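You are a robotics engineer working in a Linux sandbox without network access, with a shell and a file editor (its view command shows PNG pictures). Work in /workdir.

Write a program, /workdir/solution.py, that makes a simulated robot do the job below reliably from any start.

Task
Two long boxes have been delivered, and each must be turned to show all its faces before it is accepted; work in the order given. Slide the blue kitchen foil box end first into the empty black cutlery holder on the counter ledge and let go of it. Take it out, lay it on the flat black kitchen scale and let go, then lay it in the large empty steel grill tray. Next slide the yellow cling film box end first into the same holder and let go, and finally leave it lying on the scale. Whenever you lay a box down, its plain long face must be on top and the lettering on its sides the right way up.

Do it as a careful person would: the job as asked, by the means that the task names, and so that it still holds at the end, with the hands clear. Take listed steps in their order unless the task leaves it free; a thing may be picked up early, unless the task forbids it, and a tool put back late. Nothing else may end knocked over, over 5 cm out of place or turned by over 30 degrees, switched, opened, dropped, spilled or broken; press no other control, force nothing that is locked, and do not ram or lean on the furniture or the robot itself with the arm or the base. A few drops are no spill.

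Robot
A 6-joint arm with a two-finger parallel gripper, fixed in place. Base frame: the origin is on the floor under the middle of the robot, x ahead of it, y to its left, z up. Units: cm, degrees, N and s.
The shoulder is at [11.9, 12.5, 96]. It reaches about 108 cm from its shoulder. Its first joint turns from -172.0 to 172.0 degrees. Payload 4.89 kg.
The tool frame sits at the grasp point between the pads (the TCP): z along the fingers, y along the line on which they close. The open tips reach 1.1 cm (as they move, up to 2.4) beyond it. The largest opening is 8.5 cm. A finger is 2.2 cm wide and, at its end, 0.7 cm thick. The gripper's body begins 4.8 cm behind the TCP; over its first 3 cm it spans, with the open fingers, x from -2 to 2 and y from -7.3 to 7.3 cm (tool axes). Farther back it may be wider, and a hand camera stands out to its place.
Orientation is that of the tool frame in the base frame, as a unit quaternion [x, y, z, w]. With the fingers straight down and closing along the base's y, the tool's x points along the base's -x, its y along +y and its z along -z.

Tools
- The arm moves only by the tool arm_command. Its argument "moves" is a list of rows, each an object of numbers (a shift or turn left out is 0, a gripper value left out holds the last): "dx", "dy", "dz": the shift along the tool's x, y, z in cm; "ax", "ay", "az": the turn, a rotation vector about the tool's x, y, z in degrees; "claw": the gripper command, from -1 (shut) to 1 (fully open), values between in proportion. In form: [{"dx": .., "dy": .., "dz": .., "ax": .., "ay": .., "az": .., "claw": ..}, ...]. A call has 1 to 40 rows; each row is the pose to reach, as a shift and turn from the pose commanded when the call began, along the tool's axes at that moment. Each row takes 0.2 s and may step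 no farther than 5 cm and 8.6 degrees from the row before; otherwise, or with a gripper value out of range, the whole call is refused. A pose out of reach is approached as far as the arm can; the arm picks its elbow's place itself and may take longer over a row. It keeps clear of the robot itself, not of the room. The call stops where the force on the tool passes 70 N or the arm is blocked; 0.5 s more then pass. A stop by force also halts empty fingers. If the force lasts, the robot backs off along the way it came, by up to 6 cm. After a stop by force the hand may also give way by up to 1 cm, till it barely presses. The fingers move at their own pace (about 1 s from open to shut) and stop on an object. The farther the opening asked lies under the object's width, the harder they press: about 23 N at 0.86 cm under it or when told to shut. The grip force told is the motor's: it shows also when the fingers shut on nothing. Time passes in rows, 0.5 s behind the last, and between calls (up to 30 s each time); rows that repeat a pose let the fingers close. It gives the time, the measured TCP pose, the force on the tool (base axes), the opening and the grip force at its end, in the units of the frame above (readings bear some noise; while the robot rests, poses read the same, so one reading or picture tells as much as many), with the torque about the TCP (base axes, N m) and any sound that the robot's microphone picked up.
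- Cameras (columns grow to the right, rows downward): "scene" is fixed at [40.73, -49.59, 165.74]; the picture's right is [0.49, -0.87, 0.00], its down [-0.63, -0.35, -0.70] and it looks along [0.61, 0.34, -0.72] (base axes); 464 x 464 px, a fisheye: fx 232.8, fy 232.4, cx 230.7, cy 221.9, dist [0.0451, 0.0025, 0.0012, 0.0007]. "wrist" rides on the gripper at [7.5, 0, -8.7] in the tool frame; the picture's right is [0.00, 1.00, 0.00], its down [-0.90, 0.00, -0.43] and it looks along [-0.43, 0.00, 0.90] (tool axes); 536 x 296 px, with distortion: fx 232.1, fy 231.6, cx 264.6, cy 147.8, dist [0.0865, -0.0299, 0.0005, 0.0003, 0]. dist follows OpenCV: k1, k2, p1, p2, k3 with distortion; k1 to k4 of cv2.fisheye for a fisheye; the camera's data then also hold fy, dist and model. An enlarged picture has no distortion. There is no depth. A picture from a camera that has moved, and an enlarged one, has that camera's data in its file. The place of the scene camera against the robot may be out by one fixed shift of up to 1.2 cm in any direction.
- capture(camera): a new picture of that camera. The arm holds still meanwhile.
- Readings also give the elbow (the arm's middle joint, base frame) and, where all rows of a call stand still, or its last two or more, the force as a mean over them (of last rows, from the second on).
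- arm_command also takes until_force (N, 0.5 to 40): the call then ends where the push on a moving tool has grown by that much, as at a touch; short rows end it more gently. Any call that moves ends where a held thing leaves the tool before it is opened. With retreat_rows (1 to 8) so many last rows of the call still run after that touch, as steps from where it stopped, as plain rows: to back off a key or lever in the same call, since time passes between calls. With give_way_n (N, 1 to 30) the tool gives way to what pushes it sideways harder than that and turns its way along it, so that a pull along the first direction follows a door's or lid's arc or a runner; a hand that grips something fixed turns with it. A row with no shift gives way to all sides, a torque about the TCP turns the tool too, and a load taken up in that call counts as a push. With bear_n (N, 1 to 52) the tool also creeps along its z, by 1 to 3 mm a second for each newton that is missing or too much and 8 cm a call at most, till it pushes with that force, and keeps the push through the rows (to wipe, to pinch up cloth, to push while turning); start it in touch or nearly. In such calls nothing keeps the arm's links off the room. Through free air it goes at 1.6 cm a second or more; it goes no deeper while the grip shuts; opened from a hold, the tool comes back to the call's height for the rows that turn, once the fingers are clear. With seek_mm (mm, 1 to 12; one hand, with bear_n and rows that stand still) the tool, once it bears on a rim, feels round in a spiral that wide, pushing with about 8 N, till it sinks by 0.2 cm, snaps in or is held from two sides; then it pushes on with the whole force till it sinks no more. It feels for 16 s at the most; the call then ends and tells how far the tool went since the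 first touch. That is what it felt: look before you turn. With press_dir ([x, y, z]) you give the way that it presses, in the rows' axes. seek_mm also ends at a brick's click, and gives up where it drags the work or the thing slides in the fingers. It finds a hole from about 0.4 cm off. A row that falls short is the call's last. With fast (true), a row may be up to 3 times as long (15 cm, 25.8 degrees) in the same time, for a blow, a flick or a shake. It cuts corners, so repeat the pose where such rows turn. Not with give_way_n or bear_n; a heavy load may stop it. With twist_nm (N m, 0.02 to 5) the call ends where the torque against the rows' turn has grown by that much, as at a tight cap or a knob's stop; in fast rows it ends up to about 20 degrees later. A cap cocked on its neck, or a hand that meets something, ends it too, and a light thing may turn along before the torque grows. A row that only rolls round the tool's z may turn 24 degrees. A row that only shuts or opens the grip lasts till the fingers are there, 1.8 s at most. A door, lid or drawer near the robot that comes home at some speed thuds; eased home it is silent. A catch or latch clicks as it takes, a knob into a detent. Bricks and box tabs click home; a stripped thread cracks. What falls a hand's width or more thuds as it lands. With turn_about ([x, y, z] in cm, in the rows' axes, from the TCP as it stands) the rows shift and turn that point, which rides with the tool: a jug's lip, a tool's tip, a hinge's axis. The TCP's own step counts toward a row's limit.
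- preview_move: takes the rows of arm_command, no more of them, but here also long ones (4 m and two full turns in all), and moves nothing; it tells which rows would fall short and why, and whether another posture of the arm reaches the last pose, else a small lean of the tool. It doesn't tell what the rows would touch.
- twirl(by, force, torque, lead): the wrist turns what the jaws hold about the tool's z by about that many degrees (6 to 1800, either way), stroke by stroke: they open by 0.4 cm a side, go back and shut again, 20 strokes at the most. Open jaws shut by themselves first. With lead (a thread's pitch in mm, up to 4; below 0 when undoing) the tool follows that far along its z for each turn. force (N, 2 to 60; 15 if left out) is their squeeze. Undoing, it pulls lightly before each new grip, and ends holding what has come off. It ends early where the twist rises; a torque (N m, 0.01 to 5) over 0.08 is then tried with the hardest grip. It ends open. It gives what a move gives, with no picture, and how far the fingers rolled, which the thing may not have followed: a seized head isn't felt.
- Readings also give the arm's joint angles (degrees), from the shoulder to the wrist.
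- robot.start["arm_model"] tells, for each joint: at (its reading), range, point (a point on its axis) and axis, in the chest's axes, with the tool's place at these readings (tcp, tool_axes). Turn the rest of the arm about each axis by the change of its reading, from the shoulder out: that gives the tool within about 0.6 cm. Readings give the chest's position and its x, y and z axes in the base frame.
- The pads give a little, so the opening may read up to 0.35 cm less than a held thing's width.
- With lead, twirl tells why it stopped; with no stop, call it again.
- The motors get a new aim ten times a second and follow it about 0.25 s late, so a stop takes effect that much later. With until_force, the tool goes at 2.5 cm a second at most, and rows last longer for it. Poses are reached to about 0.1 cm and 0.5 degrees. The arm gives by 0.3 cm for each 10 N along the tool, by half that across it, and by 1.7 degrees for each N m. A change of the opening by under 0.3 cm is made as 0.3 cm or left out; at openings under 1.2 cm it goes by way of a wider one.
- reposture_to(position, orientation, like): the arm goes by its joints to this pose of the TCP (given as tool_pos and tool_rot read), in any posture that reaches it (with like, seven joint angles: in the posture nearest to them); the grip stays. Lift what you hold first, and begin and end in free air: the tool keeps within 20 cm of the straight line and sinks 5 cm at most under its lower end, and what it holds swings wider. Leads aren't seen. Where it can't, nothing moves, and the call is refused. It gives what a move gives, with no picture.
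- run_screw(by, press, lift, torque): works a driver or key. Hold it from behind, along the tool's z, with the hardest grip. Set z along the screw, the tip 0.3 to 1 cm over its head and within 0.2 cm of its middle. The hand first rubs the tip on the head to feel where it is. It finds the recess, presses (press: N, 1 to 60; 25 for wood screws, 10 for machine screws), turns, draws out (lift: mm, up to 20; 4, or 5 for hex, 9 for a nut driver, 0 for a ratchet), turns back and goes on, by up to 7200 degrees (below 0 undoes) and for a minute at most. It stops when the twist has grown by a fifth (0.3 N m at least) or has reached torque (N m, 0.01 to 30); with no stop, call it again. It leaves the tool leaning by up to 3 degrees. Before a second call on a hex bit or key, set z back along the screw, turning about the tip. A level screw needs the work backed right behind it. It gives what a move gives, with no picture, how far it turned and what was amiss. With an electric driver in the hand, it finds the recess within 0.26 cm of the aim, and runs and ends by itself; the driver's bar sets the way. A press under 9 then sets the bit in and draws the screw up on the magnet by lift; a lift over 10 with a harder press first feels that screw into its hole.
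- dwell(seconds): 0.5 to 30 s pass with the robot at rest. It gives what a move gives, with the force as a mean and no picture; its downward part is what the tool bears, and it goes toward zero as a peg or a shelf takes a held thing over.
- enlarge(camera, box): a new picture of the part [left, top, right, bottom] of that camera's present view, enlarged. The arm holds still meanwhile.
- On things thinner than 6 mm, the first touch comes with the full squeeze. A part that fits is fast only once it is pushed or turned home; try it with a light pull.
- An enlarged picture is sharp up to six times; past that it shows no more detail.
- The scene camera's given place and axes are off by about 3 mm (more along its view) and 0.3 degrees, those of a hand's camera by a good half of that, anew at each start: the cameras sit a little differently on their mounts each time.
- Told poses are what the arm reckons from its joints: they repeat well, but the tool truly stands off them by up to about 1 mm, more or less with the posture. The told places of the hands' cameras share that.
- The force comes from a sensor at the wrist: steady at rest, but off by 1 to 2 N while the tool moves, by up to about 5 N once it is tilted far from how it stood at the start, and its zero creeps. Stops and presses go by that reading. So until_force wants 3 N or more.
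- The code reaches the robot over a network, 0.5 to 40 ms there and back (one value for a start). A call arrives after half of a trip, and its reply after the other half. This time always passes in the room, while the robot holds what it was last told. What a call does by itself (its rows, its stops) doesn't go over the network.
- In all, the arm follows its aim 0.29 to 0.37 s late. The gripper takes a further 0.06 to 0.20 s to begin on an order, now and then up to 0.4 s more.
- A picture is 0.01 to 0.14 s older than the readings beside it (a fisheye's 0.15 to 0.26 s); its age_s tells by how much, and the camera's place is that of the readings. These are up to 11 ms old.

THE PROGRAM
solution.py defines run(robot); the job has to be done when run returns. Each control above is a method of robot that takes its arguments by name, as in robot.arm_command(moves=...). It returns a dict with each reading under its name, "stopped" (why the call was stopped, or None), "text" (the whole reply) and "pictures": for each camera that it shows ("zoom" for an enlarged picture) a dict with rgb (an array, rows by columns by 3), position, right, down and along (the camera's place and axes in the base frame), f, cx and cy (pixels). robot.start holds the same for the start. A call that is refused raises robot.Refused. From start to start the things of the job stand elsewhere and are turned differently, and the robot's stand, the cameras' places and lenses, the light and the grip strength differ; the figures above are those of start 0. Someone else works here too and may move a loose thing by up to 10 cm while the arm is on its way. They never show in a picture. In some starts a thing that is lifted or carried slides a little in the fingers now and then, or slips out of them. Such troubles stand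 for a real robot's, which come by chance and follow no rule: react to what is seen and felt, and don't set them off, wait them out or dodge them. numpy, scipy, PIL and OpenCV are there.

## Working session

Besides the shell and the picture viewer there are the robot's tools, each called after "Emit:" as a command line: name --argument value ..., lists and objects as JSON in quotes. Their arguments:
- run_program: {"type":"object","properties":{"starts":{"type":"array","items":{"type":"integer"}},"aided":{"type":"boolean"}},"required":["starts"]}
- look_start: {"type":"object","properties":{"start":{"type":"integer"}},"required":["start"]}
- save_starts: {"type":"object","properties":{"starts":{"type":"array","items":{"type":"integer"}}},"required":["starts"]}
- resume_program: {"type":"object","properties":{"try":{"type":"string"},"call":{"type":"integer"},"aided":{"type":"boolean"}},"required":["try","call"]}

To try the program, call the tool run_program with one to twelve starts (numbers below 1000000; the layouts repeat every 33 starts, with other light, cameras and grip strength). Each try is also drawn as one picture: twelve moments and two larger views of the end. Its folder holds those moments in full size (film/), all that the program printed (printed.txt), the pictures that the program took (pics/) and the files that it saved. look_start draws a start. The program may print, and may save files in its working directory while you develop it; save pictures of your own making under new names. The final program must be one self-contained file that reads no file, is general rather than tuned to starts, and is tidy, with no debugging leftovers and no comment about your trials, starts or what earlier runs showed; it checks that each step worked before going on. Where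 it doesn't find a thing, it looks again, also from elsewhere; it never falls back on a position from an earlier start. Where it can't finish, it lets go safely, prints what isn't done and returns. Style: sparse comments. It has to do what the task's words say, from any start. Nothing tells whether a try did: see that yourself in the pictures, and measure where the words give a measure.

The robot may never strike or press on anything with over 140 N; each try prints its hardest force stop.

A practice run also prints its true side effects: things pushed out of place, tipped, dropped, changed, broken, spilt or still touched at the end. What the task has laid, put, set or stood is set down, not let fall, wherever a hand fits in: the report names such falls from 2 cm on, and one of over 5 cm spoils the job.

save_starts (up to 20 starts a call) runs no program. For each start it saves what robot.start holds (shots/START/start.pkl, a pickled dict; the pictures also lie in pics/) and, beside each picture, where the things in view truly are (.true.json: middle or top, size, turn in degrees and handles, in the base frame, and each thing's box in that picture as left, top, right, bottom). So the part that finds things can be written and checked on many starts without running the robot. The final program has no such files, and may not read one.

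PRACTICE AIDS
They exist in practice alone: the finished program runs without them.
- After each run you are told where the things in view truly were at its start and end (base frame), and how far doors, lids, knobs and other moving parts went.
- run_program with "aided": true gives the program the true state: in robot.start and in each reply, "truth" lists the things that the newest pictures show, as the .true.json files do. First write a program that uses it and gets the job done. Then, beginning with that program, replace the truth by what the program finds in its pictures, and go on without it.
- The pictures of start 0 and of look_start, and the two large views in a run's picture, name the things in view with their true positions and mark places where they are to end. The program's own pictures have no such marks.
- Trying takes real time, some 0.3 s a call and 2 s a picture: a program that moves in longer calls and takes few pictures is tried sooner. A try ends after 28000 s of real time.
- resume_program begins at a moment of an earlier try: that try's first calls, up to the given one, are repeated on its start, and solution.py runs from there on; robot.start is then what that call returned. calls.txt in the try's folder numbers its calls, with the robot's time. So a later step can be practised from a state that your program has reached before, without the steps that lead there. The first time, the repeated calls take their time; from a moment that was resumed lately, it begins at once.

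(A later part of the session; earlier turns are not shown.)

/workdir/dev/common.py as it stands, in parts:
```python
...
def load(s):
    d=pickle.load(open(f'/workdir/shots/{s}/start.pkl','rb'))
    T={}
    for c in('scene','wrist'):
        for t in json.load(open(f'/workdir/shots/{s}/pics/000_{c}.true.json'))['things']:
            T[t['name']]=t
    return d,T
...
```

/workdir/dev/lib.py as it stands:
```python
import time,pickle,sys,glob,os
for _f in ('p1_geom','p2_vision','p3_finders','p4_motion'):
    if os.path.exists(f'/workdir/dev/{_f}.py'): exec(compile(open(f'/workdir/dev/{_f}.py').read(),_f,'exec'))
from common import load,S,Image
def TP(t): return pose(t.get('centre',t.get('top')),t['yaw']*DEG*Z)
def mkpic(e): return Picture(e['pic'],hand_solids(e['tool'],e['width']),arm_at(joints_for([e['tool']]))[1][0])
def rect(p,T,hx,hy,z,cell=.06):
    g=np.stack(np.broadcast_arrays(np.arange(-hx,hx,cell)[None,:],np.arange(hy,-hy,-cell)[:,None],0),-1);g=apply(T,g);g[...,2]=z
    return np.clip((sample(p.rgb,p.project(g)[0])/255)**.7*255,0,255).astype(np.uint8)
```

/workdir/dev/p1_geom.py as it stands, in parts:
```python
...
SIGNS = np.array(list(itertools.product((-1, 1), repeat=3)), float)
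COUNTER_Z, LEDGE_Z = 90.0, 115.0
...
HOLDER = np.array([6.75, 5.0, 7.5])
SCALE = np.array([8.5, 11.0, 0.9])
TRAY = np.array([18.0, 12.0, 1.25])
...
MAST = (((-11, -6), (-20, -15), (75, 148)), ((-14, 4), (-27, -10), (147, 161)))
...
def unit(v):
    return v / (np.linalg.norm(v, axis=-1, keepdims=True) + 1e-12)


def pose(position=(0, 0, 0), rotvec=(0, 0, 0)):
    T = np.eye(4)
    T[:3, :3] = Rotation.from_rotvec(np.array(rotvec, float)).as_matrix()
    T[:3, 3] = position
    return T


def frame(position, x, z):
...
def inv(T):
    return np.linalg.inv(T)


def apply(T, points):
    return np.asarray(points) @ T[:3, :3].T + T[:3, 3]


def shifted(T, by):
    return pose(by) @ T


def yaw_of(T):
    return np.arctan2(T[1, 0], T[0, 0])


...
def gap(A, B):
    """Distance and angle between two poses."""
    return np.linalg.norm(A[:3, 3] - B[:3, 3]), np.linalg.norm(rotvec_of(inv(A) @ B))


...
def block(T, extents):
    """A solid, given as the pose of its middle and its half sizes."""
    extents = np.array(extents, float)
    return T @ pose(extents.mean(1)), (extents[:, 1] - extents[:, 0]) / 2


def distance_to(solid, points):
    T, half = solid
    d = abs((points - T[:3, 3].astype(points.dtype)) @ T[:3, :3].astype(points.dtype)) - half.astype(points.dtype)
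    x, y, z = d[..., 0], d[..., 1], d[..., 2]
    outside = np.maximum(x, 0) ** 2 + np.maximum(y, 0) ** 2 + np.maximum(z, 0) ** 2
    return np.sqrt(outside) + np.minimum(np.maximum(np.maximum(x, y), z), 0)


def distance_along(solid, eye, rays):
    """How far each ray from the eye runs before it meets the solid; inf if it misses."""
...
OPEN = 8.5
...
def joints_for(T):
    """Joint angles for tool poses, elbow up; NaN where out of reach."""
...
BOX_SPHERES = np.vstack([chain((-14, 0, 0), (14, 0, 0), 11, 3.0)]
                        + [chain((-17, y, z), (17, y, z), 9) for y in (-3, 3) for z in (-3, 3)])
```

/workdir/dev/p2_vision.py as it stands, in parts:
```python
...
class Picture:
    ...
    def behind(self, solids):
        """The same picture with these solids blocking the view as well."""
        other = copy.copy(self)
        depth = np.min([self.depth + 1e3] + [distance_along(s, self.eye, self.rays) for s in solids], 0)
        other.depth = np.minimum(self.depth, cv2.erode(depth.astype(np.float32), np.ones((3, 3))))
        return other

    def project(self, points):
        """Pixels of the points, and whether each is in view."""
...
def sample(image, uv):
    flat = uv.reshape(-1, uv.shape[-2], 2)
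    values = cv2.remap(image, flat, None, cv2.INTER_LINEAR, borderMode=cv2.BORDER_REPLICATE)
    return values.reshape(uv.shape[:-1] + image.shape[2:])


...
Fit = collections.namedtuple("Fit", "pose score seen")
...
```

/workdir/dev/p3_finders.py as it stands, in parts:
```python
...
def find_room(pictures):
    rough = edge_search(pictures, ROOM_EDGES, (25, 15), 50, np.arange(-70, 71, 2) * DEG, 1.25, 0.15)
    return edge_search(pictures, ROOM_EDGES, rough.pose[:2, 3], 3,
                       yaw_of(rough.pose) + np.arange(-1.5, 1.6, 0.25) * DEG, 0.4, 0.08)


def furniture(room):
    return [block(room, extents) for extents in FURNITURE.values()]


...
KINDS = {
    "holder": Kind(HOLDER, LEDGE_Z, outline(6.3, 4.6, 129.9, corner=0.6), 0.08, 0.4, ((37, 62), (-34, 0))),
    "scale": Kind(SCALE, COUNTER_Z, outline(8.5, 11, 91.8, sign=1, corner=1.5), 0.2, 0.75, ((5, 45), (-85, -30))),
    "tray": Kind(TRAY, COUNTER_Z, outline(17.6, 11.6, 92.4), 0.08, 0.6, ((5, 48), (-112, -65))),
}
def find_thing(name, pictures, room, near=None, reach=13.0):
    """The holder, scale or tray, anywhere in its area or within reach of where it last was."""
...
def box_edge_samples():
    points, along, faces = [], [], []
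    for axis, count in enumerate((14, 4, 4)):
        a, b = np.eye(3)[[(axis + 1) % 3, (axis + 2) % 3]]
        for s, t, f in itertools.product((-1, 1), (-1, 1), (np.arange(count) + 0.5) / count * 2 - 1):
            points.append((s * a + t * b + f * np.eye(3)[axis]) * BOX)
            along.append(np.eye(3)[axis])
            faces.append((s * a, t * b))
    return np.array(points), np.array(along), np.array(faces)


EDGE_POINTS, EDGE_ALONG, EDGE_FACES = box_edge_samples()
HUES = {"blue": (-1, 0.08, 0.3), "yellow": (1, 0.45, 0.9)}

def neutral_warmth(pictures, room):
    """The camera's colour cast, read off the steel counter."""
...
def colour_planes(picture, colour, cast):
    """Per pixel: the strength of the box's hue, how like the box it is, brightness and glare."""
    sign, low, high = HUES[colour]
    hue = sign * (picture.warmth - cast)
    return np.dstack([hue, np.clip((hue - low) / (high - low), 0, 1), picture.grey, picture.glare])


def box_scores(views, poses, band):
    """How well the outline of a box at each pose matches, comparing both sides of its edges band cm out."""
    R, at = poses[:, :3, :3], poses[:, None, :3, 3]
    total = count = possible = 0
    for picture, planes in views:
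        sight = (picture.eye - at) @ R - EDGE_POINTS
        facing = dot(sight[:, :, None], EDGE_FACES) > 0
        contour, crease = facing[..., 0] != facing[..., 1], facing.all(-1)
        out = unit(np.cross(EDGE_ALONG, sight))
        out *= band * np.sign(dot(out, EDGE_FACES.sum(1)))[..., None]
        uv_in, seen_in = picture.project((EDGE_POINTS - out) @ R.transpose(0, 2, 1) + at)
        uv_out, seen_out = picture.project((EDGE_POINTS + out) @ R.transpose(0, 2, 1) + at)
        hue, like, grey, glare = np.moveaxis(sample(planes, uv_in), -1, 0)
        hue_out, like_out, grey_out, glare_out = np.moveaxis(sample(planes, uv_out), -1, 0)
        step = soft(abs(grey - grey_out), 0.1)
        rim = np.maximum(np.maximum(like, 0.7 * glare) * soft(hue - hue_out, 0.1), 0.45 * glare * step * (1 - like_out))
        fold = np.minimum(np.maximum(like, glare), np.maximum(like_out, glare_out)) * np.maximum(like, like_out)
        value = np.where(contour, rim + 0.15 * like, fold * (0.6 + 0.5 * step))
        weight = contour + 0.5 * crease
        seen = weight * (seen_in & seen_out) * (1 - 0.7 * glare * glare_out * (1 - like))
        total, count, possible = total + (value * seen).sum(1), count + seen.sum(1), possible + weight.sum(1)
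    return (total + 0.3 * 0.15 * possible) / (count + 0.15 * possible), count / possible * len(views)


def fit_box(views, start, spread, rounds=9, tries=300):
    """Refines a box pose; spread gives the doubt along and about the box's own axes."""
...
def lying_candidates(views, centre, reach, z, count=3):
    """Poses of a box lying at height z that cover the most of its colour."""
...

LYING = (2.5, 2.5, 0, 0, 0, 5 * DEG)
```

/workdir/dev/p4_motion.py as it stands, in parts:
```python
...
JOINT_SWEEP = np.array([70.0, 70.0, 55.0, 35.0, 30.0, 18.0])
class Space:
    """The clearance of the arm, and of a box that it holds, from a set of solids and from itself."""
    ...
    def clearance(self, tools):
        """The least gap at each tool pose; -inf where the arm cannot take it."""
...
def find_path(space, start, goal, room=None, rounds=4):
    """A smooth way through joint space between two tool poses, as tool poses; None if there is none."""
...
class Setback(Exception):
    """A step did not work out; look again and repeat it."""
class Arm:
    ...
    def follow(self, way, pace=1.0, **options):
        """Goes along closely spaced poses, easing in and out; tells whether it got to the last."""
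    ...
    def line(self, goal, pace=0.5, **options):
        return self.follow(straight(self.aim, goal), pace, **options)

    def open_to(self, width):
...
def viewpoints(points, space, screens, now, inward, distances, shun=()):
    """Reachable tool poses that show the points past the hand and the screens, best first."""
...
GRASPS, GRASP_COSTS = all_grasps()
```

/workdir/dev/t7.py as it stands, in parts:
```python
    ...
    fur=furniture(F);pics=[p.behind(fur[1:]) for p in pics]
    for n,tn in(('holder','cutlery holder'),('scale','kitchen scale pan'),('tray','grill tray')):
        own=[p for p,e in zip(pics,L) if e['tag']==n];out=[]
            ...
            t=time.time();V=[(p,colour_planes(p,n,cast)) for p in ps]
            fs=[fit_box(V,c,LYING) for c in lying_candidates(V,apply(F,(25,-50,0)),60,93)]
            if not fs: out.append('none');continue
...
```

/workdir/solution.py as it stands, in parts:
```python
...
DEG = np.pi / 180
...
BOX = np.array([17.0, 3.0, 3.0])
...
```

```bash
cd /workdir; cat dev/aided2.py; python3 - <<'E'
import sys;sys.path.insert(0,'dev')
from common import *
d,T=load(0)
print(json.dumps(T,indent=0)[:2500].replace('\n',' '))
print(d.keys()); print(d['text'][:1500])
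E
python3 -c "
import pickle;r=pickle.load(open('dev/rooms.pkl','rb'));print(type(r));print(r[0] if 0 in r else r)"
```

```text
import pickle,time
def run(robot):
    A=Arm(robot);T={}
    def upd(r):
        for t in r.get('truth',[]): T[t['name']]=t
    upd(robot.start)
    P=lambda n:pose(T[n].get('centre',T[n].get('top')),T[n]['yaw']*DEG*Z)
    p=A.picture()
    _,F,_=edge_search([p],ROOM_EDGES,(25,15),45,np.arange(-60,61,1.5)*DEG,1.0,contrast=.15)
    _,F,_=edge_search([p],ROOM_EDGES,F[:2,3],3,yaw_of(F)+np.arange(-2,2.1,.25)*DEG,.33)
    fur=[block(F,e) for e in FURNITURE.values()]
    def zoom(r=22):
        c=Picture(robot.start['pictures']['scene']);uv,ok=c.project(A.tool[:3,3][None]);s=232*r/np.linalg.norm(A.tool[:3,3]-c.eye)
        u,v=np.clip(uv[0],s,464-s)
        r=robot.enlarge(camera='scene',box=[int(u-s),int(v-s),int(u+s),int(v+s)]);upd(r)
    def st(tag):
        r=A.reading;print(tag,r['tool_pos'],r['ft_force'],r['wrist_torque'],r['gripper_width'],r['grip_force'],r['stopped'])
    def tb(n):
        upd(robot.capture(camera='wrist'));upd(robot.capture(camera='scene'));print('   truth',T[n]['centre'],T[n]['yaw'],T[n]['tilt'],T[n]['foot_top_z'])
    H=P('cutlery holder');S=P('kitchen scale pan');R=P('grill tray');B=P('kitchen foil box');Yb=P('cling film box')
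    sol=fur+[(H,HOLDER),(Yb,BOX),(S@pose((0,-1.8,-.9)),SCALE),(R,TRAY)]

    for nm,off,sq in (('kitchen foil box',0,5.9),('kitchen foil box',3,5.8),('kitchen foil box',4.5,5.7),('kitchen foil box',4.5,5.55),('kitchen foil box',4.5,5.4),('cling film box',4.5,5.8),('cling film box',4.5,5.6)):
        sol=fur+[(H,HOLDER),(P('cling film box' if nm[0]=='k' else 'kitchen foil box'),BOX)]
        for _ in range(2):
            upd(robot.capture(camera='wrist'));B=P(nm)
            sp=Space(sol);Gs=[grasp_at(e*off,0,c) for e in(-1,1) for c in(-1,1)]
            G=Gs[np.argmax(np.minimum(sp.clearance(B@np.array(Gs)),1.4)-abs(joints_for(B@np.array(Gs))[:,5])*.01)]
            pre=B@G@pose((0,0,-8))
            if gap(pre,A.aim)[0]>.3: w=find_path(Space(sol+[(B,BOX)]),A.aim,pre,F);A.follow(w)
        A.line(B@G,until_force=6);f0=np.array(A.reading['ft_force']);A.open_to(sq);z0=A.tool[2,3];out=[(A.width,A.reading['grip_force'])]
        for dz in (3,6):
            A.line(shifted(B@G,Z*dz));A.send([A.aim]*2);upd(robot.capture(camera='wrist'));t=T[nm]
            out.append((round(float(A.tool[2,3]-z0-t['centre'][2]+93),1),t['tilt'],round(float(A.reading['ft_force'][2]-f0[2]),1)))
        print(nm[0],off,sq,out,A.width,A.reading['grip_force'])
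        A.line(shifted(B@G,-Z*.5),until_force=4);A.open_to(8.5);A.line(pre)
{ "kitchen foil box": { "name": "kitchen foil box", "centre": [ 27.8, 41.5, 93.0 ], "size": [ 34.0, 6.0, 6.0 ], "yaw": 134.0, "tilt": 0, "foot_top_z": [ 90.0, 96.0 ], "box": [ 368, -6, 497, 79 ] }, "cutlery holder": { "name": "cutlery holder", "centre": [ 46.9, 67.0, 122.5 ], "size": [ 13.5, 10.0, 15.0 ], "yaw": 60.0, "tilt": 0, "foot_top_z": [ 115.0, 130.0 ] }, "kitchen scale pan": { "name": "kitchen scale pan", "top": [ 58.4, 21.1, 91.8 ], "size": [ 14.6, 14.0 ], "yaw": -136.0 }, "grill tray": { "name": "grill tray", "centre": [ 81.4, -6.1, 91.2 ], "size": [ 36.0, 24.0, 2.5 ], "yaw": 145.0, "tilt": 0, "foot_top_z": [ 90.0, 92.5 ], "box": [ 193, 138, 307, 243 ] }, "cling film box": { "name": "cling film box", "centre": [ 37.2, 63.0, 93.0 ], "size": [ 34.0, 6.0, 6.0 ], "yaw": 12.0, "tilt": 0, "foot_top_z": [ 90.0, 96.0 ], "box": [ 484, -6, 547, 126 ] } }
dict_keys(['stopped', 'text', 'clock', 'tool_pos', 'tool_rot', 'ft_force', 'wrist_torque', 'gripper_width', 'grip_force', 'joint angles', 'elbow', 'chest position', 'chest axes', 'pictures', 'arm_model'])
clock: 0.0
tool_pos: [38.8, -0.65, 149.06]
tool_rot: [0.0, 1.0, 0.0, 0.0]
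ft_force: [0.0, 0.0, 0.0]
wrist_torque: [0.0, 0.0, 0.0]
gripper_width: 8.53
grip_force: 0.1
joint angles: [-25.3, 2.6, 0.0, 24.8, 27.4, 90.0, -25.2]
elbow: [8.01, -0.21, 138.5]
chest position: [-0.0, -0.02, 96.01]
chest axes: [[1.0, 0.0, 0.0], [0.0, 1.0, 0.0], [0.0, 0.0, 1.0]]
<class 'dict'>
[[ 0.72837097 -0.68518299  0.         10.32870394]
 [ 0.68518299  0.72837097  0.         39.66243312]
 [ 0.          0.          1.          0.        ]
 [ 0.          0.          0.          1.        ]]
```

View /workdir/start0/pics/000_scene.png

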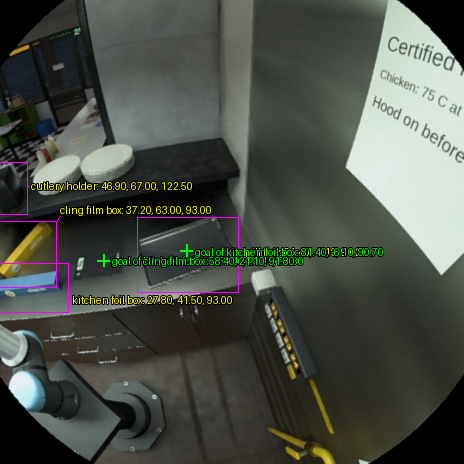

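```bash
cd /workdir; cat runs/009_start18/printed.txt runs/009_start32/printed.txt | cut -c1-220; ls runs/010_start0 runs/010_start0/pics | head -30; grep -h "stopped\|touch" runs/007_start22/printed.txt | head -8 | cut -c1-300; python3 - <<'E'
import sys;sys.path.insert(0,'dev')
from common import *
d,T=load(0)
print([ (j['range']) for j in d['arm_model']['joints']] if 'joints' in d['arm_model'] else d['arm_model'])
E
```

```text
k 0 5.9 [(6.01, 1.9), (3.0, 0, -1.5), (6.0, 0, -1.7)] 5.9 0.1
k 3 5.8 [(5.98, 4.4), (0.6, 8, -4.5), (1.2, 17, -5.1)] 5.98 4.3
k 4.5 5.7 [(5.98, 7.4), (0.7, 8, -5.0), (1.5, 16, -4.8)] 5.98 7.3
k 4.5 5.55 [(5.9, 13.3), (0.6, 8, -5.0), (1.1, 13, -6.1)] 5.9 14.2
k 4.5 5.4 [(5.87, 20.6), (-0.0, 0, -6.1), (0.0, 0, -5.8)] 5.83 19.4
Traceback (most recent call last):
  File "solution.py", line 545, in run
    if gap(pre,A.aim)[0]>.3: w=find_path(Space(sol+[(B,BOX)]),A.aim,pre,F);A.follow(w)
                                                                           ~~~~~~~~^^^
  File "solution.py", line 452, in follow
    way = [self.aim, *way]
          ^^^^^^^^^^^^^^^^
TypeError: Value after * must be an iterable, not NoneType
k 0 5.9 [(6.0, 1.8), (2.9, 0, -2.0), (6.0, 0, -0.3)] 5.93 0.1
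k 3 5.8 [(5.97, 5.1), (0.6, 8, -4.4), (1.2, 17, -4.7)] 5.97 5.0
k 4.5 5.7 [(5.93, 7.9), (0.7, 8, -4.7), (6.0, 0, -0.6)] 5.68 0.1
k 4.5 5.55 [(5.87, 15.9), (0.6, 8, -5.3), (1.2, 14, -5.1)] 5.87 16.0
k 4.5 5.4 [(5.79, 21.7), (0.0, 0, -6.4), (0.0, 0, -6.0)] 5.79 20.6
Traceback (most recent call last):
  File "solution.py", line 545, in run
    if gap(pre,A.aim)[0]>.3: w=find_path(Space(sol+[(B,BOX)]),A.aim,pre,F);A.follow(w)
                                                                           ~~~~~~~~^^^
  File "solution.py", line 452, in follow
    way = [self.aim, *way]
          ^^^^^^^^^^^^^^^^
TypeError: Value after * must be an iterable, not NoneType
runs/010_start0:
calls.txt
film
film.png
log.pkl
pics
printed.txt
solution.py

runs/010_start0/pics:
000_scene.json
000_scene.png
000_wrist.json
000_wrist.png
002_wrist.json
002_wrist.png
005_wrist.json
005_wrist.png
007_wrist.json
007_wrist.png
010_wrist.json
010_wrist.png
012_wrist.json
012_wrist.png
015_wrist.json
015_wrist.png
017_wrist.json
017_wrist.png
020_wrist.json
020_wrist.png
down [76.96, 17.86, 148.65] [1.9, 3.3, -3.0] [0.11, 0.12, -0.37] 5.63 33.6 stopped in row 3: the force on the tool changed by as much as was asked; the commanded pose now lies on the row's line, as far along as the tool got
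{'at': [-25.25, 2.56, 0.0, 24.83, 27.4, 90.01, -25.23], 'range': [[-170.0, 170.0], [-95.0, 112.0], [0.0, 0.0], [2.0, 164.0], [-66.0, 273.0], [-170.0, 170.0], [-175.0, 175.0]], 'point': [[6.0, 0.0, 0.0], [11.89, 12.48, 0.0], [11.89, 12.48, 0.0], [8.02, -0.18, 42.46], [24.33, -7.87, 77.26], [29.74, 3.62, 77.26], [38.79, -0.65, 67.26]], 'axis': [[0.0, 0.0, 1.0], [0.4266, 0.9044, 0.0], [0.0, 0.0, 0.0], [0.4266, 0.9044, 0.0], [-0.4266, -0.9044, 0.0], [-0.9044, 0.4266, -0.0001], [0.0, -0.0002, -1.0]], 'slides': [False, False, False, False, False, False, False], 'tcp': [38.79, -0.65, 53.06], 'tool_axes': [[-1.0, 0.0003, 0.0], [0.0003, 1.0, -0.0002], [0.0, -0.0002, -1.0]]}
```

```bash
cd /workdir/dev; python3 - <<'E'
s=open('p3_finders.py').read()
s=s.replace("for axis, count in enumerate((14, 4, 4)):","for axis, count in enumerate((20, 4, 4)):")
s=s.replace('''HUES = {''','''EDGE_WEIGHTS = 1 - 0.35 * EDGE_ALONG[:, 0]
PAST_ENDS = np.array([(s * x, 0, z) for s in (-1, 1) for x in (18.5, 21, 24) for z in (-1, 2.5)])
HUES = {''')
s=s.replace('''    total = count = possible = 0
    for picture, planes in views:
        sight = (picture.eye - at) @ R - EDGE_POINTS
''','''    total = count = possible = overrun = 0
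    for picture, planes in views:
        eye = (picture.eye - at) @ R
        uv, seen = picture.project(PAST_ENDS @ R.transpose(0, 2, 1) + at)
        seen &= np.isinf(distance_along((pose(), BOX + 0.4), eye, unit(PAST_ENDS - eye)))
        overrun = overrun + (sample(planes, uv)[..., 1] ** 2 * seen).mean(1) / len(views)
        sight = eye - EDGE_POINTS
''')
s=s.replace("weight = contour + 0.5 * crease","weight = (contour + 0.5 * crease) * EDGE_WEIGHTS")
s=s.replace("return (total + 0.3 * 0.15 * possible) / (count + 0.15 * possible), count / possible * len(views)","return (total + 0.045 * possible) / (count + 0.15 * possible) - 0.4 * overrun, count / possible * len(views)")
s=s.replace('''LYING = (2.5, 2.5, 0, 0, 0, 5 * DEG)
''','''def fit_lying(views, guess):
    """Fits a level box near the guess, starting from several places along it."""
    fits = [fit_box(views, guess @ pose((x, 0, 0)), (2.5, 2.0, 0, 0, 0, 5 * DEG), 6, 120) for x in (-9, 0, 9)]
    return fit_box(views, max(fits, key=lambda fit: fit.score).pose, (1.0, 0.5, 0, 0, 0, 1.5 * DEG), 5, 150)
''')
open('p3_finders.py','w').write(s)
s=open('t7.py').read()
s=s.replace("fit_box(V,c,LYING)","fit_lying(V,c)").replace("for n,tn in(('holder','cutlery holder'),('scale','kitchen scale pan'),('tray','grill tray')):","for n,tn in ():")
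open('t8.py','w').write(s)
E
python3 t8.py
```

```text
0 room 0.71 0.87 [-34.5 -32.3] 0.03 3.4
   blue -0.20  0.08  -0.6 s0.72 v1.68 | -0.27  0.08  -0.2 s0.83 v0.92 | -0.28  0.10  -0.1 s0.82 v1.65 0.7
   yellow  0.33 -0.33  -0.0 s0.76 v1.57 |  0.37 -0.20  -0.8 s0.70 v0.98 |  0.26 -0.19  -0.8 s0.66 v1.14 0.6
10 room 0.68 0.96 [-28.4 -27. ] 0.0 3.5
   blue -0.51  0.37  -0.2 s0.40 v0.84 |  0.23 -3.13  13.3 s0.27 v0.33 | -0.09  0.14   0.4 s0.34 v0.93 0.9
   yellow  0.09  0.09   0.5 s0.64 v2.01 |  1.10  0.10   0.2 s0.64 v0.81 |  0.19  0.10   0.1 s0.54 v1.19 0.8
19 room 0.65 0.78 [-33.2 -32.1] 0.1 3.7
   blue  0.06 -0.25   0.4 s0.65 v1.35 | -0.09 -0.10   0.5 s0.78 v0.92 | -0.44 -0.12   0.6 s0.60 v1.49 0.7
   yellow  0.01  0.17   1.6 s0.62 v1.75 | -0.09  0.16   0.1 s0.60 v0.94 | -0.05  0.17   0.0 s0.58 v1.06 0.6
27 room 0.73 0.94 [-38.5 -29.5] 0.0 2.7
   blue -0.18 -0.07  -0.2 s0.74 v2.72 |  0.11 -0.20   0.1 s0.74 v0.95 |  0.14 -0.21   0.2 s0.73 v1.15 0.6
   yellow  0.11 -0.14   0.3 s0.79 v2.26 | -0.12 -0.29   0.3 s0.84 v1.00 | -0.04 -0.17  -0.3 s0.82 v1.61 0.6
```

```bash
cd /workdir/dev; cat > p5_job.py <<'E'


# ---------------------------------------------------------------- where a box can rest

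HALF_SIZES = {"blue": BOX, "yellow": BOX, "holder": HOLDER, "scale": SCALE, "tray": TRAY}
PAN, TARE_BUTTON = np.array([0, -1.8, 0.9]), np.array([-5.4, 8.6, 1.2])
TRAY_FLOOR, HOLDER_FLOOR = -0.55, -7.1
LEAST_SCORES = {"holder": 0.58, "scale": 0.25, "tray": 0.48, "blue": 0.3, "yellow": 0.3}


def upright(box):
    return abs(box[2, 0]) > 0.7


def resting_poses(place, T):
    """Box poses at a place that stands at T, each with a cost."""
    if place == "holder":
        return [(T @ pose((0, 0, HOLDER_FLOOR + BOX[0]), turn * DEG * Z) @ pose(rotvec=end * DEG * Y), 0)
                for turn in range(0, 360, 90) for end in (-90, 90)]
    if place == "tray":
        # The box is almost as long as the tray; it has more play on the diagonal.
        return [(T @ pose((0, 0, TRAY_FLOOR + BOX[2]), (end + turn) * DEG * Z), 0 if turn else 6)
                for end in (0, 180) for turn in (-27, 27, 0)]
    if place == "scale":
        boxes = [(pose(PAN + BOX[2] * Z, turn * DEG * Z), 2 * np.sin(turn * DEG) ** 2) for turn in range(0, 360, 15)]
        return [(T @ box, cost) for box, cost in boxes if distance_to((box, BOX), TARE_BUTTON) > 3]
    return [(T @ pose((x, y, COUNTER_Z + BOX[2]), turn * DEG * Z), abs(x - 16) / 10)
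            for x in (10, 16, 22) for y in range(-100, -14, 7) for turn in range(0, 360, 30)]


def lies_at(box, place, T):
    """Whether the box is properly in or on a place that stands at T."""
    local = inv(T) @ box
    if place == "holder":
        return upright(box) and (abs(local[:2, 3]) < HOLDER[:2]).all() and abs(local[2, 3] - HOLDER_FLOOR - BOX[0]) < 2
    if place == "scale":
        return not upright(box) and np.linalg.norm((local[:3, 3] - PAN)[:2]) < 3
    return not upright(box) and (abs(apply(local, SIGNS * BOX)[:, :2]) < TRAY[:2] - 0.2).all()


def body_points(T, half):
    return apply(T, np.array([(x, y, z) for x in (-1, -0.9, 0, 0.9, 1) for y in (-1, 1) for z in (0, 1)]) * half)


def area_points(room, area, z):
    return apply(room, [(x, y, z) for x in np.linspace(*area[0], 4) for y in np.linspace(*area[1], 4)])


def backed_off(tools, distance):
    return tools @ pose((0, 0, -distance))


def least_lift(box):
    return 2 * HOLDER[2] + 3.5 if upright(box) else 3.2


# ---------------------------------------------------------------- what the robot knows of the room

class Scene:
    def __init__(self, arm):
        self.arm, self.room, self.cast = arm, None, 0.0
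        self.fixed = [block(pose(), extents) for extents in MAST]
        self.things, self.measured = {}, set()
        self.held = self.grasp = None

    def solids(self, *without):
        return self.fixed + [(T, HALF_SIZES[name]) for name, T in self.things.items()
                             if name not in (*without, self.held)]

    def space(self, *without):
        solids = self.solids(*without)
        if self.room is not None and "holder" not in self.things:
            solids.append(block(self.room, (*KINDS["holder"].area, (LEDGE_Z, LEDGE_Z + 15))))
        return Space(solids, 2 * BOX[1], self.grasp) if self.held else Space(solids)

    def go(self, goal):
        """Goes to the tool pose; False if there is no free way."""
        way = find_path(self.space(), self.arm.aim, goal, self.room)
        if way is not None and not self.arm.follow(way, 0.7 if self.held else 1.0):
            raise Setback("the arm was stopped on its way")
        return way is not None

    def picture(self, subject):
        carried = [(self.arm.tool @ inv(self.grasp), BOX + 0.4)] if self.held not in (None, subject) else []
        return self.arm.picture().behind(self.screens(subject) + carried)

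    def screens(self, subject):
        return self.solids(subject, "scale", "tray")[1:]

    def look(self, points, subject, earlier):
        tools = viewpoints(points, self.space(), self.screens(subject), self.arm.aim, self.room[:3, 0],
                           (28, 36, 44, 52), [picture.eye for picture in earlier])
        if not any(self.go(tool) for tool in tools[:6]):
            raise Setback(f"there is no way to a view of the {subject}")
        return self.picture(subject)

    def survey(self):
        arm, pictures = self.arm, []
        start = arm.aim[:3, 3]
        if start[2] < 140:
            arm.line(shifted(arm.aim, (143 - start[2]) * Z), 1.0)
            arm.line(shifted(arm.aim, start * (1, 1, 0) * min(42 / np.hypot(*start[:2]) - 1, 0)), 1.0)
        order = -1 if np.arctan2(start[1], start[0]) > 10 * DEG else 1
        for turns in ((-35, 10, 55)[::order], (32, -12, -58)):
            for turn in turns:
                if self.go(pose(rotvec=turn * DEG * Z) @ frame((42, 0, 145), -X, -Z)):
                    pictures.append(arm.picture())
            fit = find_room(pictures)
            if fit.score > 0.55:
                break
        else:
            raise Setback("the counter was not found")
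        self.room, self.cast = fit.pose, neutral_warmth(pictures, fit.pose)
        self.fixed = furniture(self.room) + self.fixed
        pictures = [picture.behind(self.fixed[1:]) for picture in pictures]
        for name in ("blue", "yellow", "scale", "tray"):
            fit = self.find(name, pictures, None)
            if fit.score > LEAST_SCORES[name]:
                self.things[name] = fit.pose

    def views(self, colour, pictures):
        return [(picture, colour_planes(picture, colour, self.cast)) for picture in pictures]

    def level(self, box):
        """The lying box at the height of what is under its middle."""
        floor = COUNTER_Z
        for name, top in (("scale", PAN[2]), ("tray", TRAY_FLOOR)):
            if name in self.things and (abs(apply(inv(self.things[name]), box[:3, 3])) < HALF_SIZES[name])[:2].all():
                floor = self.things[name][2, 3] + top
        return pose((*box[:2, 3], floor + BOX[2]), yaw_of(box) * Z)

    def find(self, name, pictures, guess):
        if name in KINDS:
            return find_thing(name, pictures, self.room, guess)
        views = self.views(name, pictures)
        if guess is not None and upright(guess):
            fits = [fit_box(views, guess, (0, spread, spread, 4 * spread * DEG, 0, 0)) for spread in (1, 5)]
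            return fit_box(views, max(fits, key=lambda fit: fit.score).pose, (0.2, 0.4, 0.4, 2 * DEG, DEG, DEG))
        centre, reach = (apply(self.room, (25, -55, 0)), 60) if guess is None else (guess[:3, 3], 14)
        starts = lying_candidates(views, centre, reach, COUNTER_Z + BOX[2] + 1) + ([] if guess is None else [guess])
        best = max((fit_lying(views, self.level(T)) for T in starts), key=lambda fit: fit.score, default=Fit(None, 0, 0))
        if guess is not None and best.pose[:3, 0] @ guess[:3, 0] < 0:
            best = best._replace(pose=best.pose @ pose(rotvec=np.pi * Z))
        return best

    def locate(self, name):
        """Looks until a view confirms where the thing is; searches its whole area when it is not there."""
        guess, pictures = self.things.get(name), []
        areas = itertools.cycle([(KINDS[name].area, KINDS[name].base + KINDS[name].half[2])] if name in KINDS else
                                [(((0, 55), (y - 45, y)), COUNTER_Z + BOX[2]) for y in (0, -38, -75)])
        for _ in range(8):
            points = area_points(self.room, *next(areas)) if guess is None else body_points(guess, HALF_SIZES[name])
            pictures.append(self.look(points, name, pictures[-3:]))
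            fit = self.find(name, pictures[-2:], guess)
            if fit.score < LEAST_SCORES[name]:
                self.measured.discard(name)
                guess = guess if len(pictures) == 1 else None
                continue
            distance, angle = (np.inf, 0) if guess is None else gap(guess, fit.pose)
            if len(pictures) == 1 and name in self.measured and distance < 0.7 and angle < 2 * DEG:
                return
            guess = self.things[name] = fit.pose
            if len(pictures) > 1 and distance < 1.5 and angle < 4 * DEG:
                self.measured.add(name)
                return
        raise Setback(f"the {name} was not found")


# ---------------------------------------------------------------- handling the boxes

class Job(Scene):
    def __init__(self, robot):
        super().__init__(Arm(robot))
        self.squeeze = 5.4

    def handling_costs(self, colour, box, grasps):
        """How awkward each grasp is for taking up or putting down the box at this pose."""
        space = Space(self.solids(colour, "tray"))
        tools = box @ grasps
        lift = least_lift(box) * Z
        needed = space.clearance([tools, backed_off(tools, 6.5), shifted(tools, lift), shifted(tools, lift / 2)]).min(0)
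        costs = np.where(needed > 0.8, 4 * np.maximum(1.5 - needed, 0), np.inf)
        fine = np.isfinite(costs)
        wanted = space.clearance([backed_off(tools[fine], 13), shifted(tools[fine], lift + 4 * Z)])
        costs[fine] += 0.4 * np.clip(4 - wanted, 0, 5).sum(0)
        return costs

    def plan(self, colour, place):
        """The best grasp and resting pose that take the box to the place; None if there are none."""
        if self.held:
            grasps, costs, starts = self.grasp[None], np.zeros(1), self.arm.aim[None]
        else:
            costs = GRASP_COSTS + self.handling_costs(colour, self.things[colour], GRASPS)
            keep = np.argsort(costs)[:min(np.isfinite(costs).sum(), 20 if place == "counter" else 120)]
            grasps, costs, starts = GRASPS[keep], costs[keep], self.things[colour] @ GRASPS[keep]
        others = self.solids(colour, place)[2:]
        best, least = None, np.inf
        for goal, cost in resting_poses(place, self.things.get(place, self.room)):
            corners = apply(goal, BOX_SPHERES[:, :3])
            room = min((distance_to(solid, corners) - BOX_SPHERES[:, 3]).min() for solid in others)
            if room < 1 or not len(grasps):
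                continue
            travel = np.linalg.norm((joints_for(goal @ grasps) - joints_for(starts)) * JOINT_SWEEP, axis=1)
            total = costs + cost + max(3.5 - room, 0) + self.handling_costs(colour, goal, grasps) + np.nan_to_num(travel) / 80
            if total.min() < least:
                best, least = (grasps[total.argmin()], goal), total.min()
        return best

    def free_run(self, space, tool, direction, longest):
        """The tool pose as far along the direction as there is good room."""
        way = np.array([shifted(tool, direction * d) for d in np.arange(0.5, longest + 0.1, 0.5)])
        room = space.clearance(way)
        tight = room < np.minimum(np.maximum.accumulate(room) - 0.3, 2.5)
        return way[max(np.argmax(tight) - 1, 0) if tight.any() else -1]

    def stand_off(self, colour, tool):
        return self.free_run(Space(self.solids(colour, "tray")), backed_off(tool, 6), -tool[:3, 2], 7)

    def recheck(self, colour):
        """Looks at the box from just before the grasp."""
        box, picture = self.things[colour], self.picture(colour)
        spread = (0, 0.4, 0.3, 1.5 * DEG, 0.5 * DEG, 0.5 * DEG) if upright(box) else (0, 0.4, 0.15, 0, 0, DEG)
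        close, wide = fit_box(self.views(colour, [picture]), box, spread), self.find(colour, [picture], box)
        distance, angle = gap(box, wide.pose)
        if close.score < 0.15 or wide.score > close.score + 0.06 and (distance > 1.2 or angle > 4 * DEG):
            raise Setback(f"the {colour} box has moved")
        if close.score > 0.45:
            self.things[colour] = close.pose

    def grip(self):
        """Shuts the fingers firmly enough to carry the box, but not so hard as to dent it."""
        for again in (True, True, False):
            self.arm.open_to(self.squeeze)
            force = self.arm.reading["grip_force"]
            if not self.gripping():
                raise Setback("the fingers shut on nothing")
            if 19.5 < force < 27 or not again or force < 27 and self.squeeze < 5:
                return
            self.squeeze += (force - 23) / 36
            self.arm.open_to(2 * BOX[1] + 0.4)

    def gripping(self):
        return self.arm.reading["grip_force"] > 6 and self.arm.width > 5.2

    def pick(self, colour, grasp):
        arm = self.arm
        self.measured.discard(colour)
        if not self.go(self.stand_off(colour, self.things[colour] @ grasp)):
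            raise Setback(f"there is no way to the {colour} box")
        self.recheck(colour)
        box = self.things[colour]
        arm.line(backed_off(box @ grasp, 5.5))
        if not arm.line(box @ grasp, 0.08, until_force=6):
            raise Setback(f"the fingers met the {colour} box too early")
        self.grip()
        self.held, self.grasp = colour, inv(box) @ arm.tool
        self.lift(box)
        self.check_grasp()

    def raised(self, box):
        tool = shifted(box @ self.grasp, (least_lift(box) - 0.5) * Z)
        return self.free_run(Space(self.solids()), tool, Z, 4.5)

    def lift(self, box):
        if not self.arm.line(self.raised(box), 0.3):
            raise Setback("the box could not be lifted")

    def check_grasp(self):
        """Measures how far the box has sunk or tilted in the fingers."""
        if not self.gripping():
            raise Setback("the box is no longer in the fingers")
        tool = self.arm.tool
        box = tool @ inv(self.grasp)
        fit = fit_box(self.views(self.held, [self.picture(self.held)]), box, (0, 0.05, 1.3, 0, 5 * DEG, 0))
        distance, angle = gap(box, fit.pose)
        if fit.score > 0.35 and (distance > 0.4 or angle > 1.5 * DEG):
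            self.grasp = inv(fit.pose) @ tool

    def lower(self, goal):
        """Lowers the box until it meets something; tells how far above the goal that is."""
        arm, last = self.arm, np.inf
        for height, pace in ((2.5, 0.12), (-1.5, 0.05)):
            while not arm.line(shifted(goal, height * Z), pace, until_force=5):
                above = arm.tool[2, 3] - goal[2, 3]
                if above < 0.45 or above > last - 0.4 or not self.gripping():
                    return above
                last = above
        return -np.inf

    def put(self, place):
        arm, colour = self.arm, self.held
        plan = self.plan(colour, place)
        if plan is None or not self.go(self.raised(plan[1])):
            raise Setback(f"there is no way to the {place} with this grasp")
        goal = plan[1]
        self.check_grasp()
        arm.line(self.raised(goal))
        above = self.lower(goal @ self.grasp)
        self.check_grasp()
        box = arm.tool @ inv(self.grasp)
        if not -1.4 < above or box[2, 3] - goal[2, 3] > (7 if place == "holder" else 0.55):
            if place == "tray" and abs(box[2, 0]) > 1.5 * DEG:
                self.grasp = pose((-0.7 * np.sign(box[2, 0]), 0, 0)) @ self.grasp
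            self.measured.discard(place)
            self.lift(goal)
            raise Setback(f"the box did not seat at the {place}")
        self.things[colour] = shifted(box, (goal[2, 3] - box[2, 3]) * Z)
        self.let_go(colour)

    def let_go(self, colour):
        arm = self.arm
        arm.open_to(OPEN)
        self.held = self.grasp = None
        arm.line(self.stand_off(colour, arm.aim), 0.4)

    def complete(self, colour, place):
        for _ in range(10):
            try:
                if not self.held:
                    for name in HALF_SIZES:
                        if name not in self.things:
                            self.locate(name)
                    if colour not in self.measured:
                        self.locate(colour)
                    if lies_at(self.things[colour], place, self.things[place]):
                        return
                    self.locate(place)
                    plan = self.plan(colour, place)
                    if plan is None:
                        raise RuntimeError("no plan")
                    self.pick(colour, plan[0])
                self.locate(place)
                self.put(place)
            except Setback as setback:
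                print(f"{colour} box to the {place}: {setback}")
                self.recover(colour)
        raise Setback("too many setbacks")

    def recover(self, colour):
        if not self.gripping():
            self.measured.discard(colour)
            self.let_go(colour)


STEPS = (("blue", "holder"), ("blue", "scale"), ("blue", "tray"), ("yellow", "holder"), ("yellow", "scale"))


def run(robot):
    job, steps = Job(robot), list(STEPS)
    try:
        job.survey()
        while steps:
            job.complete(*steps[0])
            steps.pop(0)
    except Setback as setback:
        print(f"Giving up: {setback}. Not done: " + ", ".join(f"{colour} box to the {place}" for colour, place in steps))
E
cat > wrap.py <<'E'


# ---- DEV WRAPPER
import pickle, time, traceback
_NAMES={'blue':'kitchen foil box','yellow':'cling film box','holder':'cutlery holder','scale':'kitchen scale pan','tray':'grill tray'}
_T={};_LOG=[];_F=open('trace.txt','w');_t0=time.time()
def _w(*a): print(*a,file=_F,flush=True)
def _err(name,T):
    t=_T.get(_NAMES.get(name))
    if t is None or T is None: return ''
    c=np.array(t.get('centre',t.get('top')),float)
    if name=='scale': c=apply(pose(c,t['yaw']*DEG*Z),(0,-1.8,-.9))
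    d=(T[:3,3]-c)@T[:3,:3]
    return 'err %.2f %.2f %.2f yaw %.1f tilt %s/%.1f'%(*d,(yaw_of(T)/DEG-t['yaw']+90)%180-90,t.get('tilt'),np.arcsin(T[2,0])/DEG)
class _R:
    def __init__(s,r): s.r=r;s.start=r.start;s.Refused=r.Refused;s.n=0;s.upd(r.start)
    def upd(s,x):
        for t in x.get('truth',[]) or []: _T[t['name']]=t
        return x
    def capture(s,**k):
        s.n+=1;x=s.upd(s.r.capture(**k));s.last=x;return x
    def arm_command(s,**k):
        s.n+=1;x=s.upd(s.r.arm_command(**k))
        if x['stopped'] or 'sound' in x['text'] or 'hear' in x['text']: _w('     [%d]'%s.n,x['tool_pos'],x['ft_force'],x['gripper_width'],x['grip_force'],str(x['stopped'])[:70],[l for l in x['text'].split('\n') if 'sound' in l or 'hear' in l])
        return x
    def __getattr__(s,n): return getattr(s.r,n)
def _hook(cls,name,post):
    f=getattr(cls,name)
    def g(self,*a,**k):
        try: r=f(self,*a,**k)
        except Setback as e:
            _w('  !!',name,e);raise
        post(self,r,*a,**k);return r
    setattr(cls,name,g)
_J=[]
def _pic(self,r):
    r.n=self.robot.n;j=_J[0]
    _LOG.append(dict(n=r.n,pic=self.robot.last['pictures']['wrist'],tool=self.tool,width=self.width,truth=dict(_T),things=dict(j.things),held=j.held,grasp=j.grasp))
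_hook(Arm,'picture',_pic)
def _find(s,r,name,pics,guess): _w('   find',name,[p.n for p in pics],'s%.2f v%.2f'%(r.score,r.seen),_err(name,r.pose))
_hook(Scene,'find',_find)
_hook(Scene,'locate',lambda s,r,name:_w('  located',name,_err(name,s.things[name])))
_hook(Scene,'survey',lambda s,r:_w('room',inv(s.room)[:2,3].round(1),round(yaw_of(s.room)/DEG),'cast %.2f'%s.cast))
def _g(G): return 'off %.1f depth %.2f pitch %.1f side %d'%(G[0,3],3-G[2,3],np.arcsin(-G[0,2])/DEG,np.sign(G[0,0]))
_hook(Job,'plan',lambda s,r,c,p:_w(' plan',c,p,None if r is None else _g(r[0]),'t=%.0f'%(time.time()-_t0)))
_hook(Job,'recheck',lambda s,r,c:_w('  recheck',_err(c,s.things[c])))
_hook(Job,'grip',lambda s,r:_w('  grip %.2f'%s.squeeze,s.arm.width,s.arm.reading['grip_force']))
_hook(Job,'check_grasp',lambda s,r:_w('  in hand [%d]'%s.arm.robot.n,_g(s.grasp),_err(s.held,s.arm.tool@inv(s.grasp))))
_hook(Job,'lower',lambda s,r,g:_w('  lower %.2f'%r))
_hook(Job,'complete',lambda s,r,c,p:_w('DONE',c,p,'[%d]'%s.arm.robot.n))
_i=Job.__init__
def _init(s,r): _i(s,r);_J.append(s)
Job.__init__=_init
_run=run
def run(robot):
    try: _run(_R(robot))
    except Exception: _w(traceback.format_exc());print(traceback.format_exc()[-300:])
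    pickle.dump(dict(log=_LOG,room=_J[0].room,cast=_J[0].cast),open('log.pkl','wb'))
E
cat > build.sh <<'E'
cd /workdir/dev; cat p1_geom.py p2_vision.py p3_finders.py p4_motion.py p5_job.py > ../solution.py
[ "$1" = dev ] && cat wrap.py >> ../solution.py
python3 -m py_compile ../solution.py && echo built
E
sed -i "s/'p4_motion')/'p4_motion','p5_job')/" lib.py; bash build.sh dev
```

```text
built
```

Emit:
run_program --starts '[0,3]' --aided true

```text
start 0: the program ran to its end; ended at 252 s after 112 calls; force stops 0; side effects: none; picture: runs/011_start0/film.png
truly, at the start (base frame, cm): kitchen foil box middle [27.8, 41.5, 93.0], turned 134.0 degrees; cutlery holder middle [46.9, 67.0, 122.5], turned 60.0 degrees; kitchen scale pan top [58.4, 21.1, 91.8], turned -136.0 degrees; grill tray middle [81.4, -6.1, 91.2], turned 145.0 degrees; cling film box middle [37.2, 63.0, 93.0], turned 12.0 degrees
truly, at the end (base frame, cm): kitchen foil box middle [81.7, -6.2, 93.4], turned -8.0 degrees; cutlery holder middle [46.9, 67.0, 122.5], turned 60.0 degrees; kitchen scale pan top [58.4, 21.1, 91.8], turned -136.0 degrees; grill tray middle [81.4, -6.1, 91.2], turned 145.0 degrees; cling film box middle [37.2, 63.0, 93.0], turned 12.0 degrees; wrapped straw middle [36.5, 85.5, 126.3], turned 134.0 degrees; wrapped straw middle [37.6, 86.1, 126.7], turned 134.0 degrees; wrapped straw middle [38.7, 86.9, 127.1], turned 134.0 degrees; wrapped straw middle [39.3, 88.2, 126.3], turned 134.0 degrees; wrapped straw middle [40.5, 88.9, 126.7], turned 134.0 degrees; small paper napkin middle [50.1, 84.6, 125.4], its own corners [[56.3, 83.1, 125.4], [48.8, 90.9, 125.4], [43.9, 86.2, 125.4], [51.3, 78.4, 125.4]], 100% lying open; wrapped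 straw middle [41.6, 89.6, 127.1], turned 134.0 degrees; napkin dispenser middle [50.1, 84.6, 120.7], turned 134.0 degrees; wrapped straw middle [42.2, 90.9, 126.3], turned 134.0 degrees; wrapped straw middle [43.3, 91.6, 126.7], turned 134.0 degrees; wrapped straw middle [44.4, 92.3, 127.1], turned 134.0 degrees
truly, parts that move: top wrapping bench drawer slides from 0 (shut) to 352 (open) mm: 0 at the start, 0 to 0 on the way, 0 at the end; kitchen scale tare button slides from 0 (shut) to 2 (open) mm: -0 at the start, -0 to -0 on the way, -0 at the end; order bar 21 key slides from 0 (shut) to 3 (open) mm: -0 at the start, -0 to -0 on the way, -0 at the end; order bar 22 key slides from 0 (shut) to 3 (open) mm: -0 at the start, -0 to -0 on the way, -0 at the end; order bar 23 key slides from 0 (shut) to 3 (open) mm: -0 at the start, -0 to -0 on the way, -0 at the end
~^^^^^^^^^^^
  File "solution.py", line 1088, in run
    job.complete(*steps[0])
    ~~~~~~~~~~~~^^^^^^^^^^^
  File "solution.py", line 1121, in g
    try: r=f(self,*a,**k)
           ~^^^^^^^^^^^^^
  File "solution.py", line 1065, in complete
    raise RuntimeError("no plan")
RuntimeError: no plan

start 3: the program ran to its end; ended at 368 s after 173 calls; force stops 0; side effects: cling box is still touched; cling box doesn't lie flat; picture: runs/011_start3/film.png
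truly, at the start (base frame, cm): kitchen foil box middle [32.6, 12.2, 93.0], turned 95.0 degrees; cutlery holder middle [80.7, 18.6, 122.5], turned 96.0 degrees; kitchen scale pan top [42.4, -22.7, 91.8], turned -174.0 degrees; grill tray middle [64.8, -60.5, 91.2], turned -129.0 degrees; cling film box middle [56.7, 15.2, 93.0], turned -154.0 degrees
truly, at the end (base frame, cm): kitchen foil box middle [65.1, -61.3, 93.4], turned -155.0 degrees; cutlery holder middle [80.7, 18.6, 122.5], turned 96.0 degrees; kitchen scale pan top [42.3, -22.6, 91.8], turned -175.0 degrees; grill tray middle [64.8, -60.5, 91.2], turned -129.0 degrees; cling film box middle [62.3, 27.1, 144.0], turned -173.0 degrees; wrapped straw middle [73.6, 42.3, 126.3], turned 96.0 degrees; wrapped straw middle [74.9, 42.1, 126.7], turned 96.0 degrees; wrapped straw middle [76.2, 42.0, 127.1], turned 96.0 degrees; wrapped straw middle [77.5, 42.7, 126.3], turned 96.0 degrees; wrapped straw middle [78.8, 42.5, 126.7], turned 96.0 degrees; wrapped straw middle [80.1, 42.4, 127.1], turned 96.0 degrees; small paper napkin middle [83.7, 33.2, 125.4], its own corners [[87.7, 28.2, 125.4], [86.6, 39.0, 125.4], [79.8, 38.3, 125.4], [80.9, 27.5, 125.4]], 100% lying open; wrapped straw middle [81.4, 43.1, 126.3], turned 96.0 degrees; wrapped straw middle [82.7, 42.9, 126.7], turned 96.0 degrees; wrapped straw middle [84.1, 42.8, 127.1], turned 96.0 degrees; napkin dispenser middle [83.7, 33.2, 120.7], turned 96.0 degrees
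truly, parts that move: top wrapping bench drawer slides from 0 (shut) to 352 (open) mm: 0 at the start, 0 to 0 on the way, 0 at the end; kitchen scale tare button slides from 0 (shut) to 2 (open) mm: -0 at the start, -0 to -0 on the way, -0 at the end
solution.py:469: RuntimeWarning: invalid value encountered in divide
  return (total + 0.045 * possible) / (count + 0.15 * possible) - 0.4 * overrun, count / possible * len(views)
yellow box to the holder: the arm was stopped on its way
yellow box to the holder: there is no way to the holder with this grasp
yellow box to the holder: there is no way to the holder with this grasp
yellow box to the holder: there is no way to the holder with this grasp
yellow box to the holder: there is no way to the holder with this grasp
yellow box to the holder: there is no way to the holder with this grasp
yellow box to the holder: there is no way to the holder with this grasp
yellow box to the holder: there is no way to the holder with this grasp
yellow box to the holder: there is no way to the holder with this grasp
yellow box to the holder: there is no way to the holder with this grasp
Giving up: too many setbacks. Not done: yellow box to the holder, yellow box to the scale
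```

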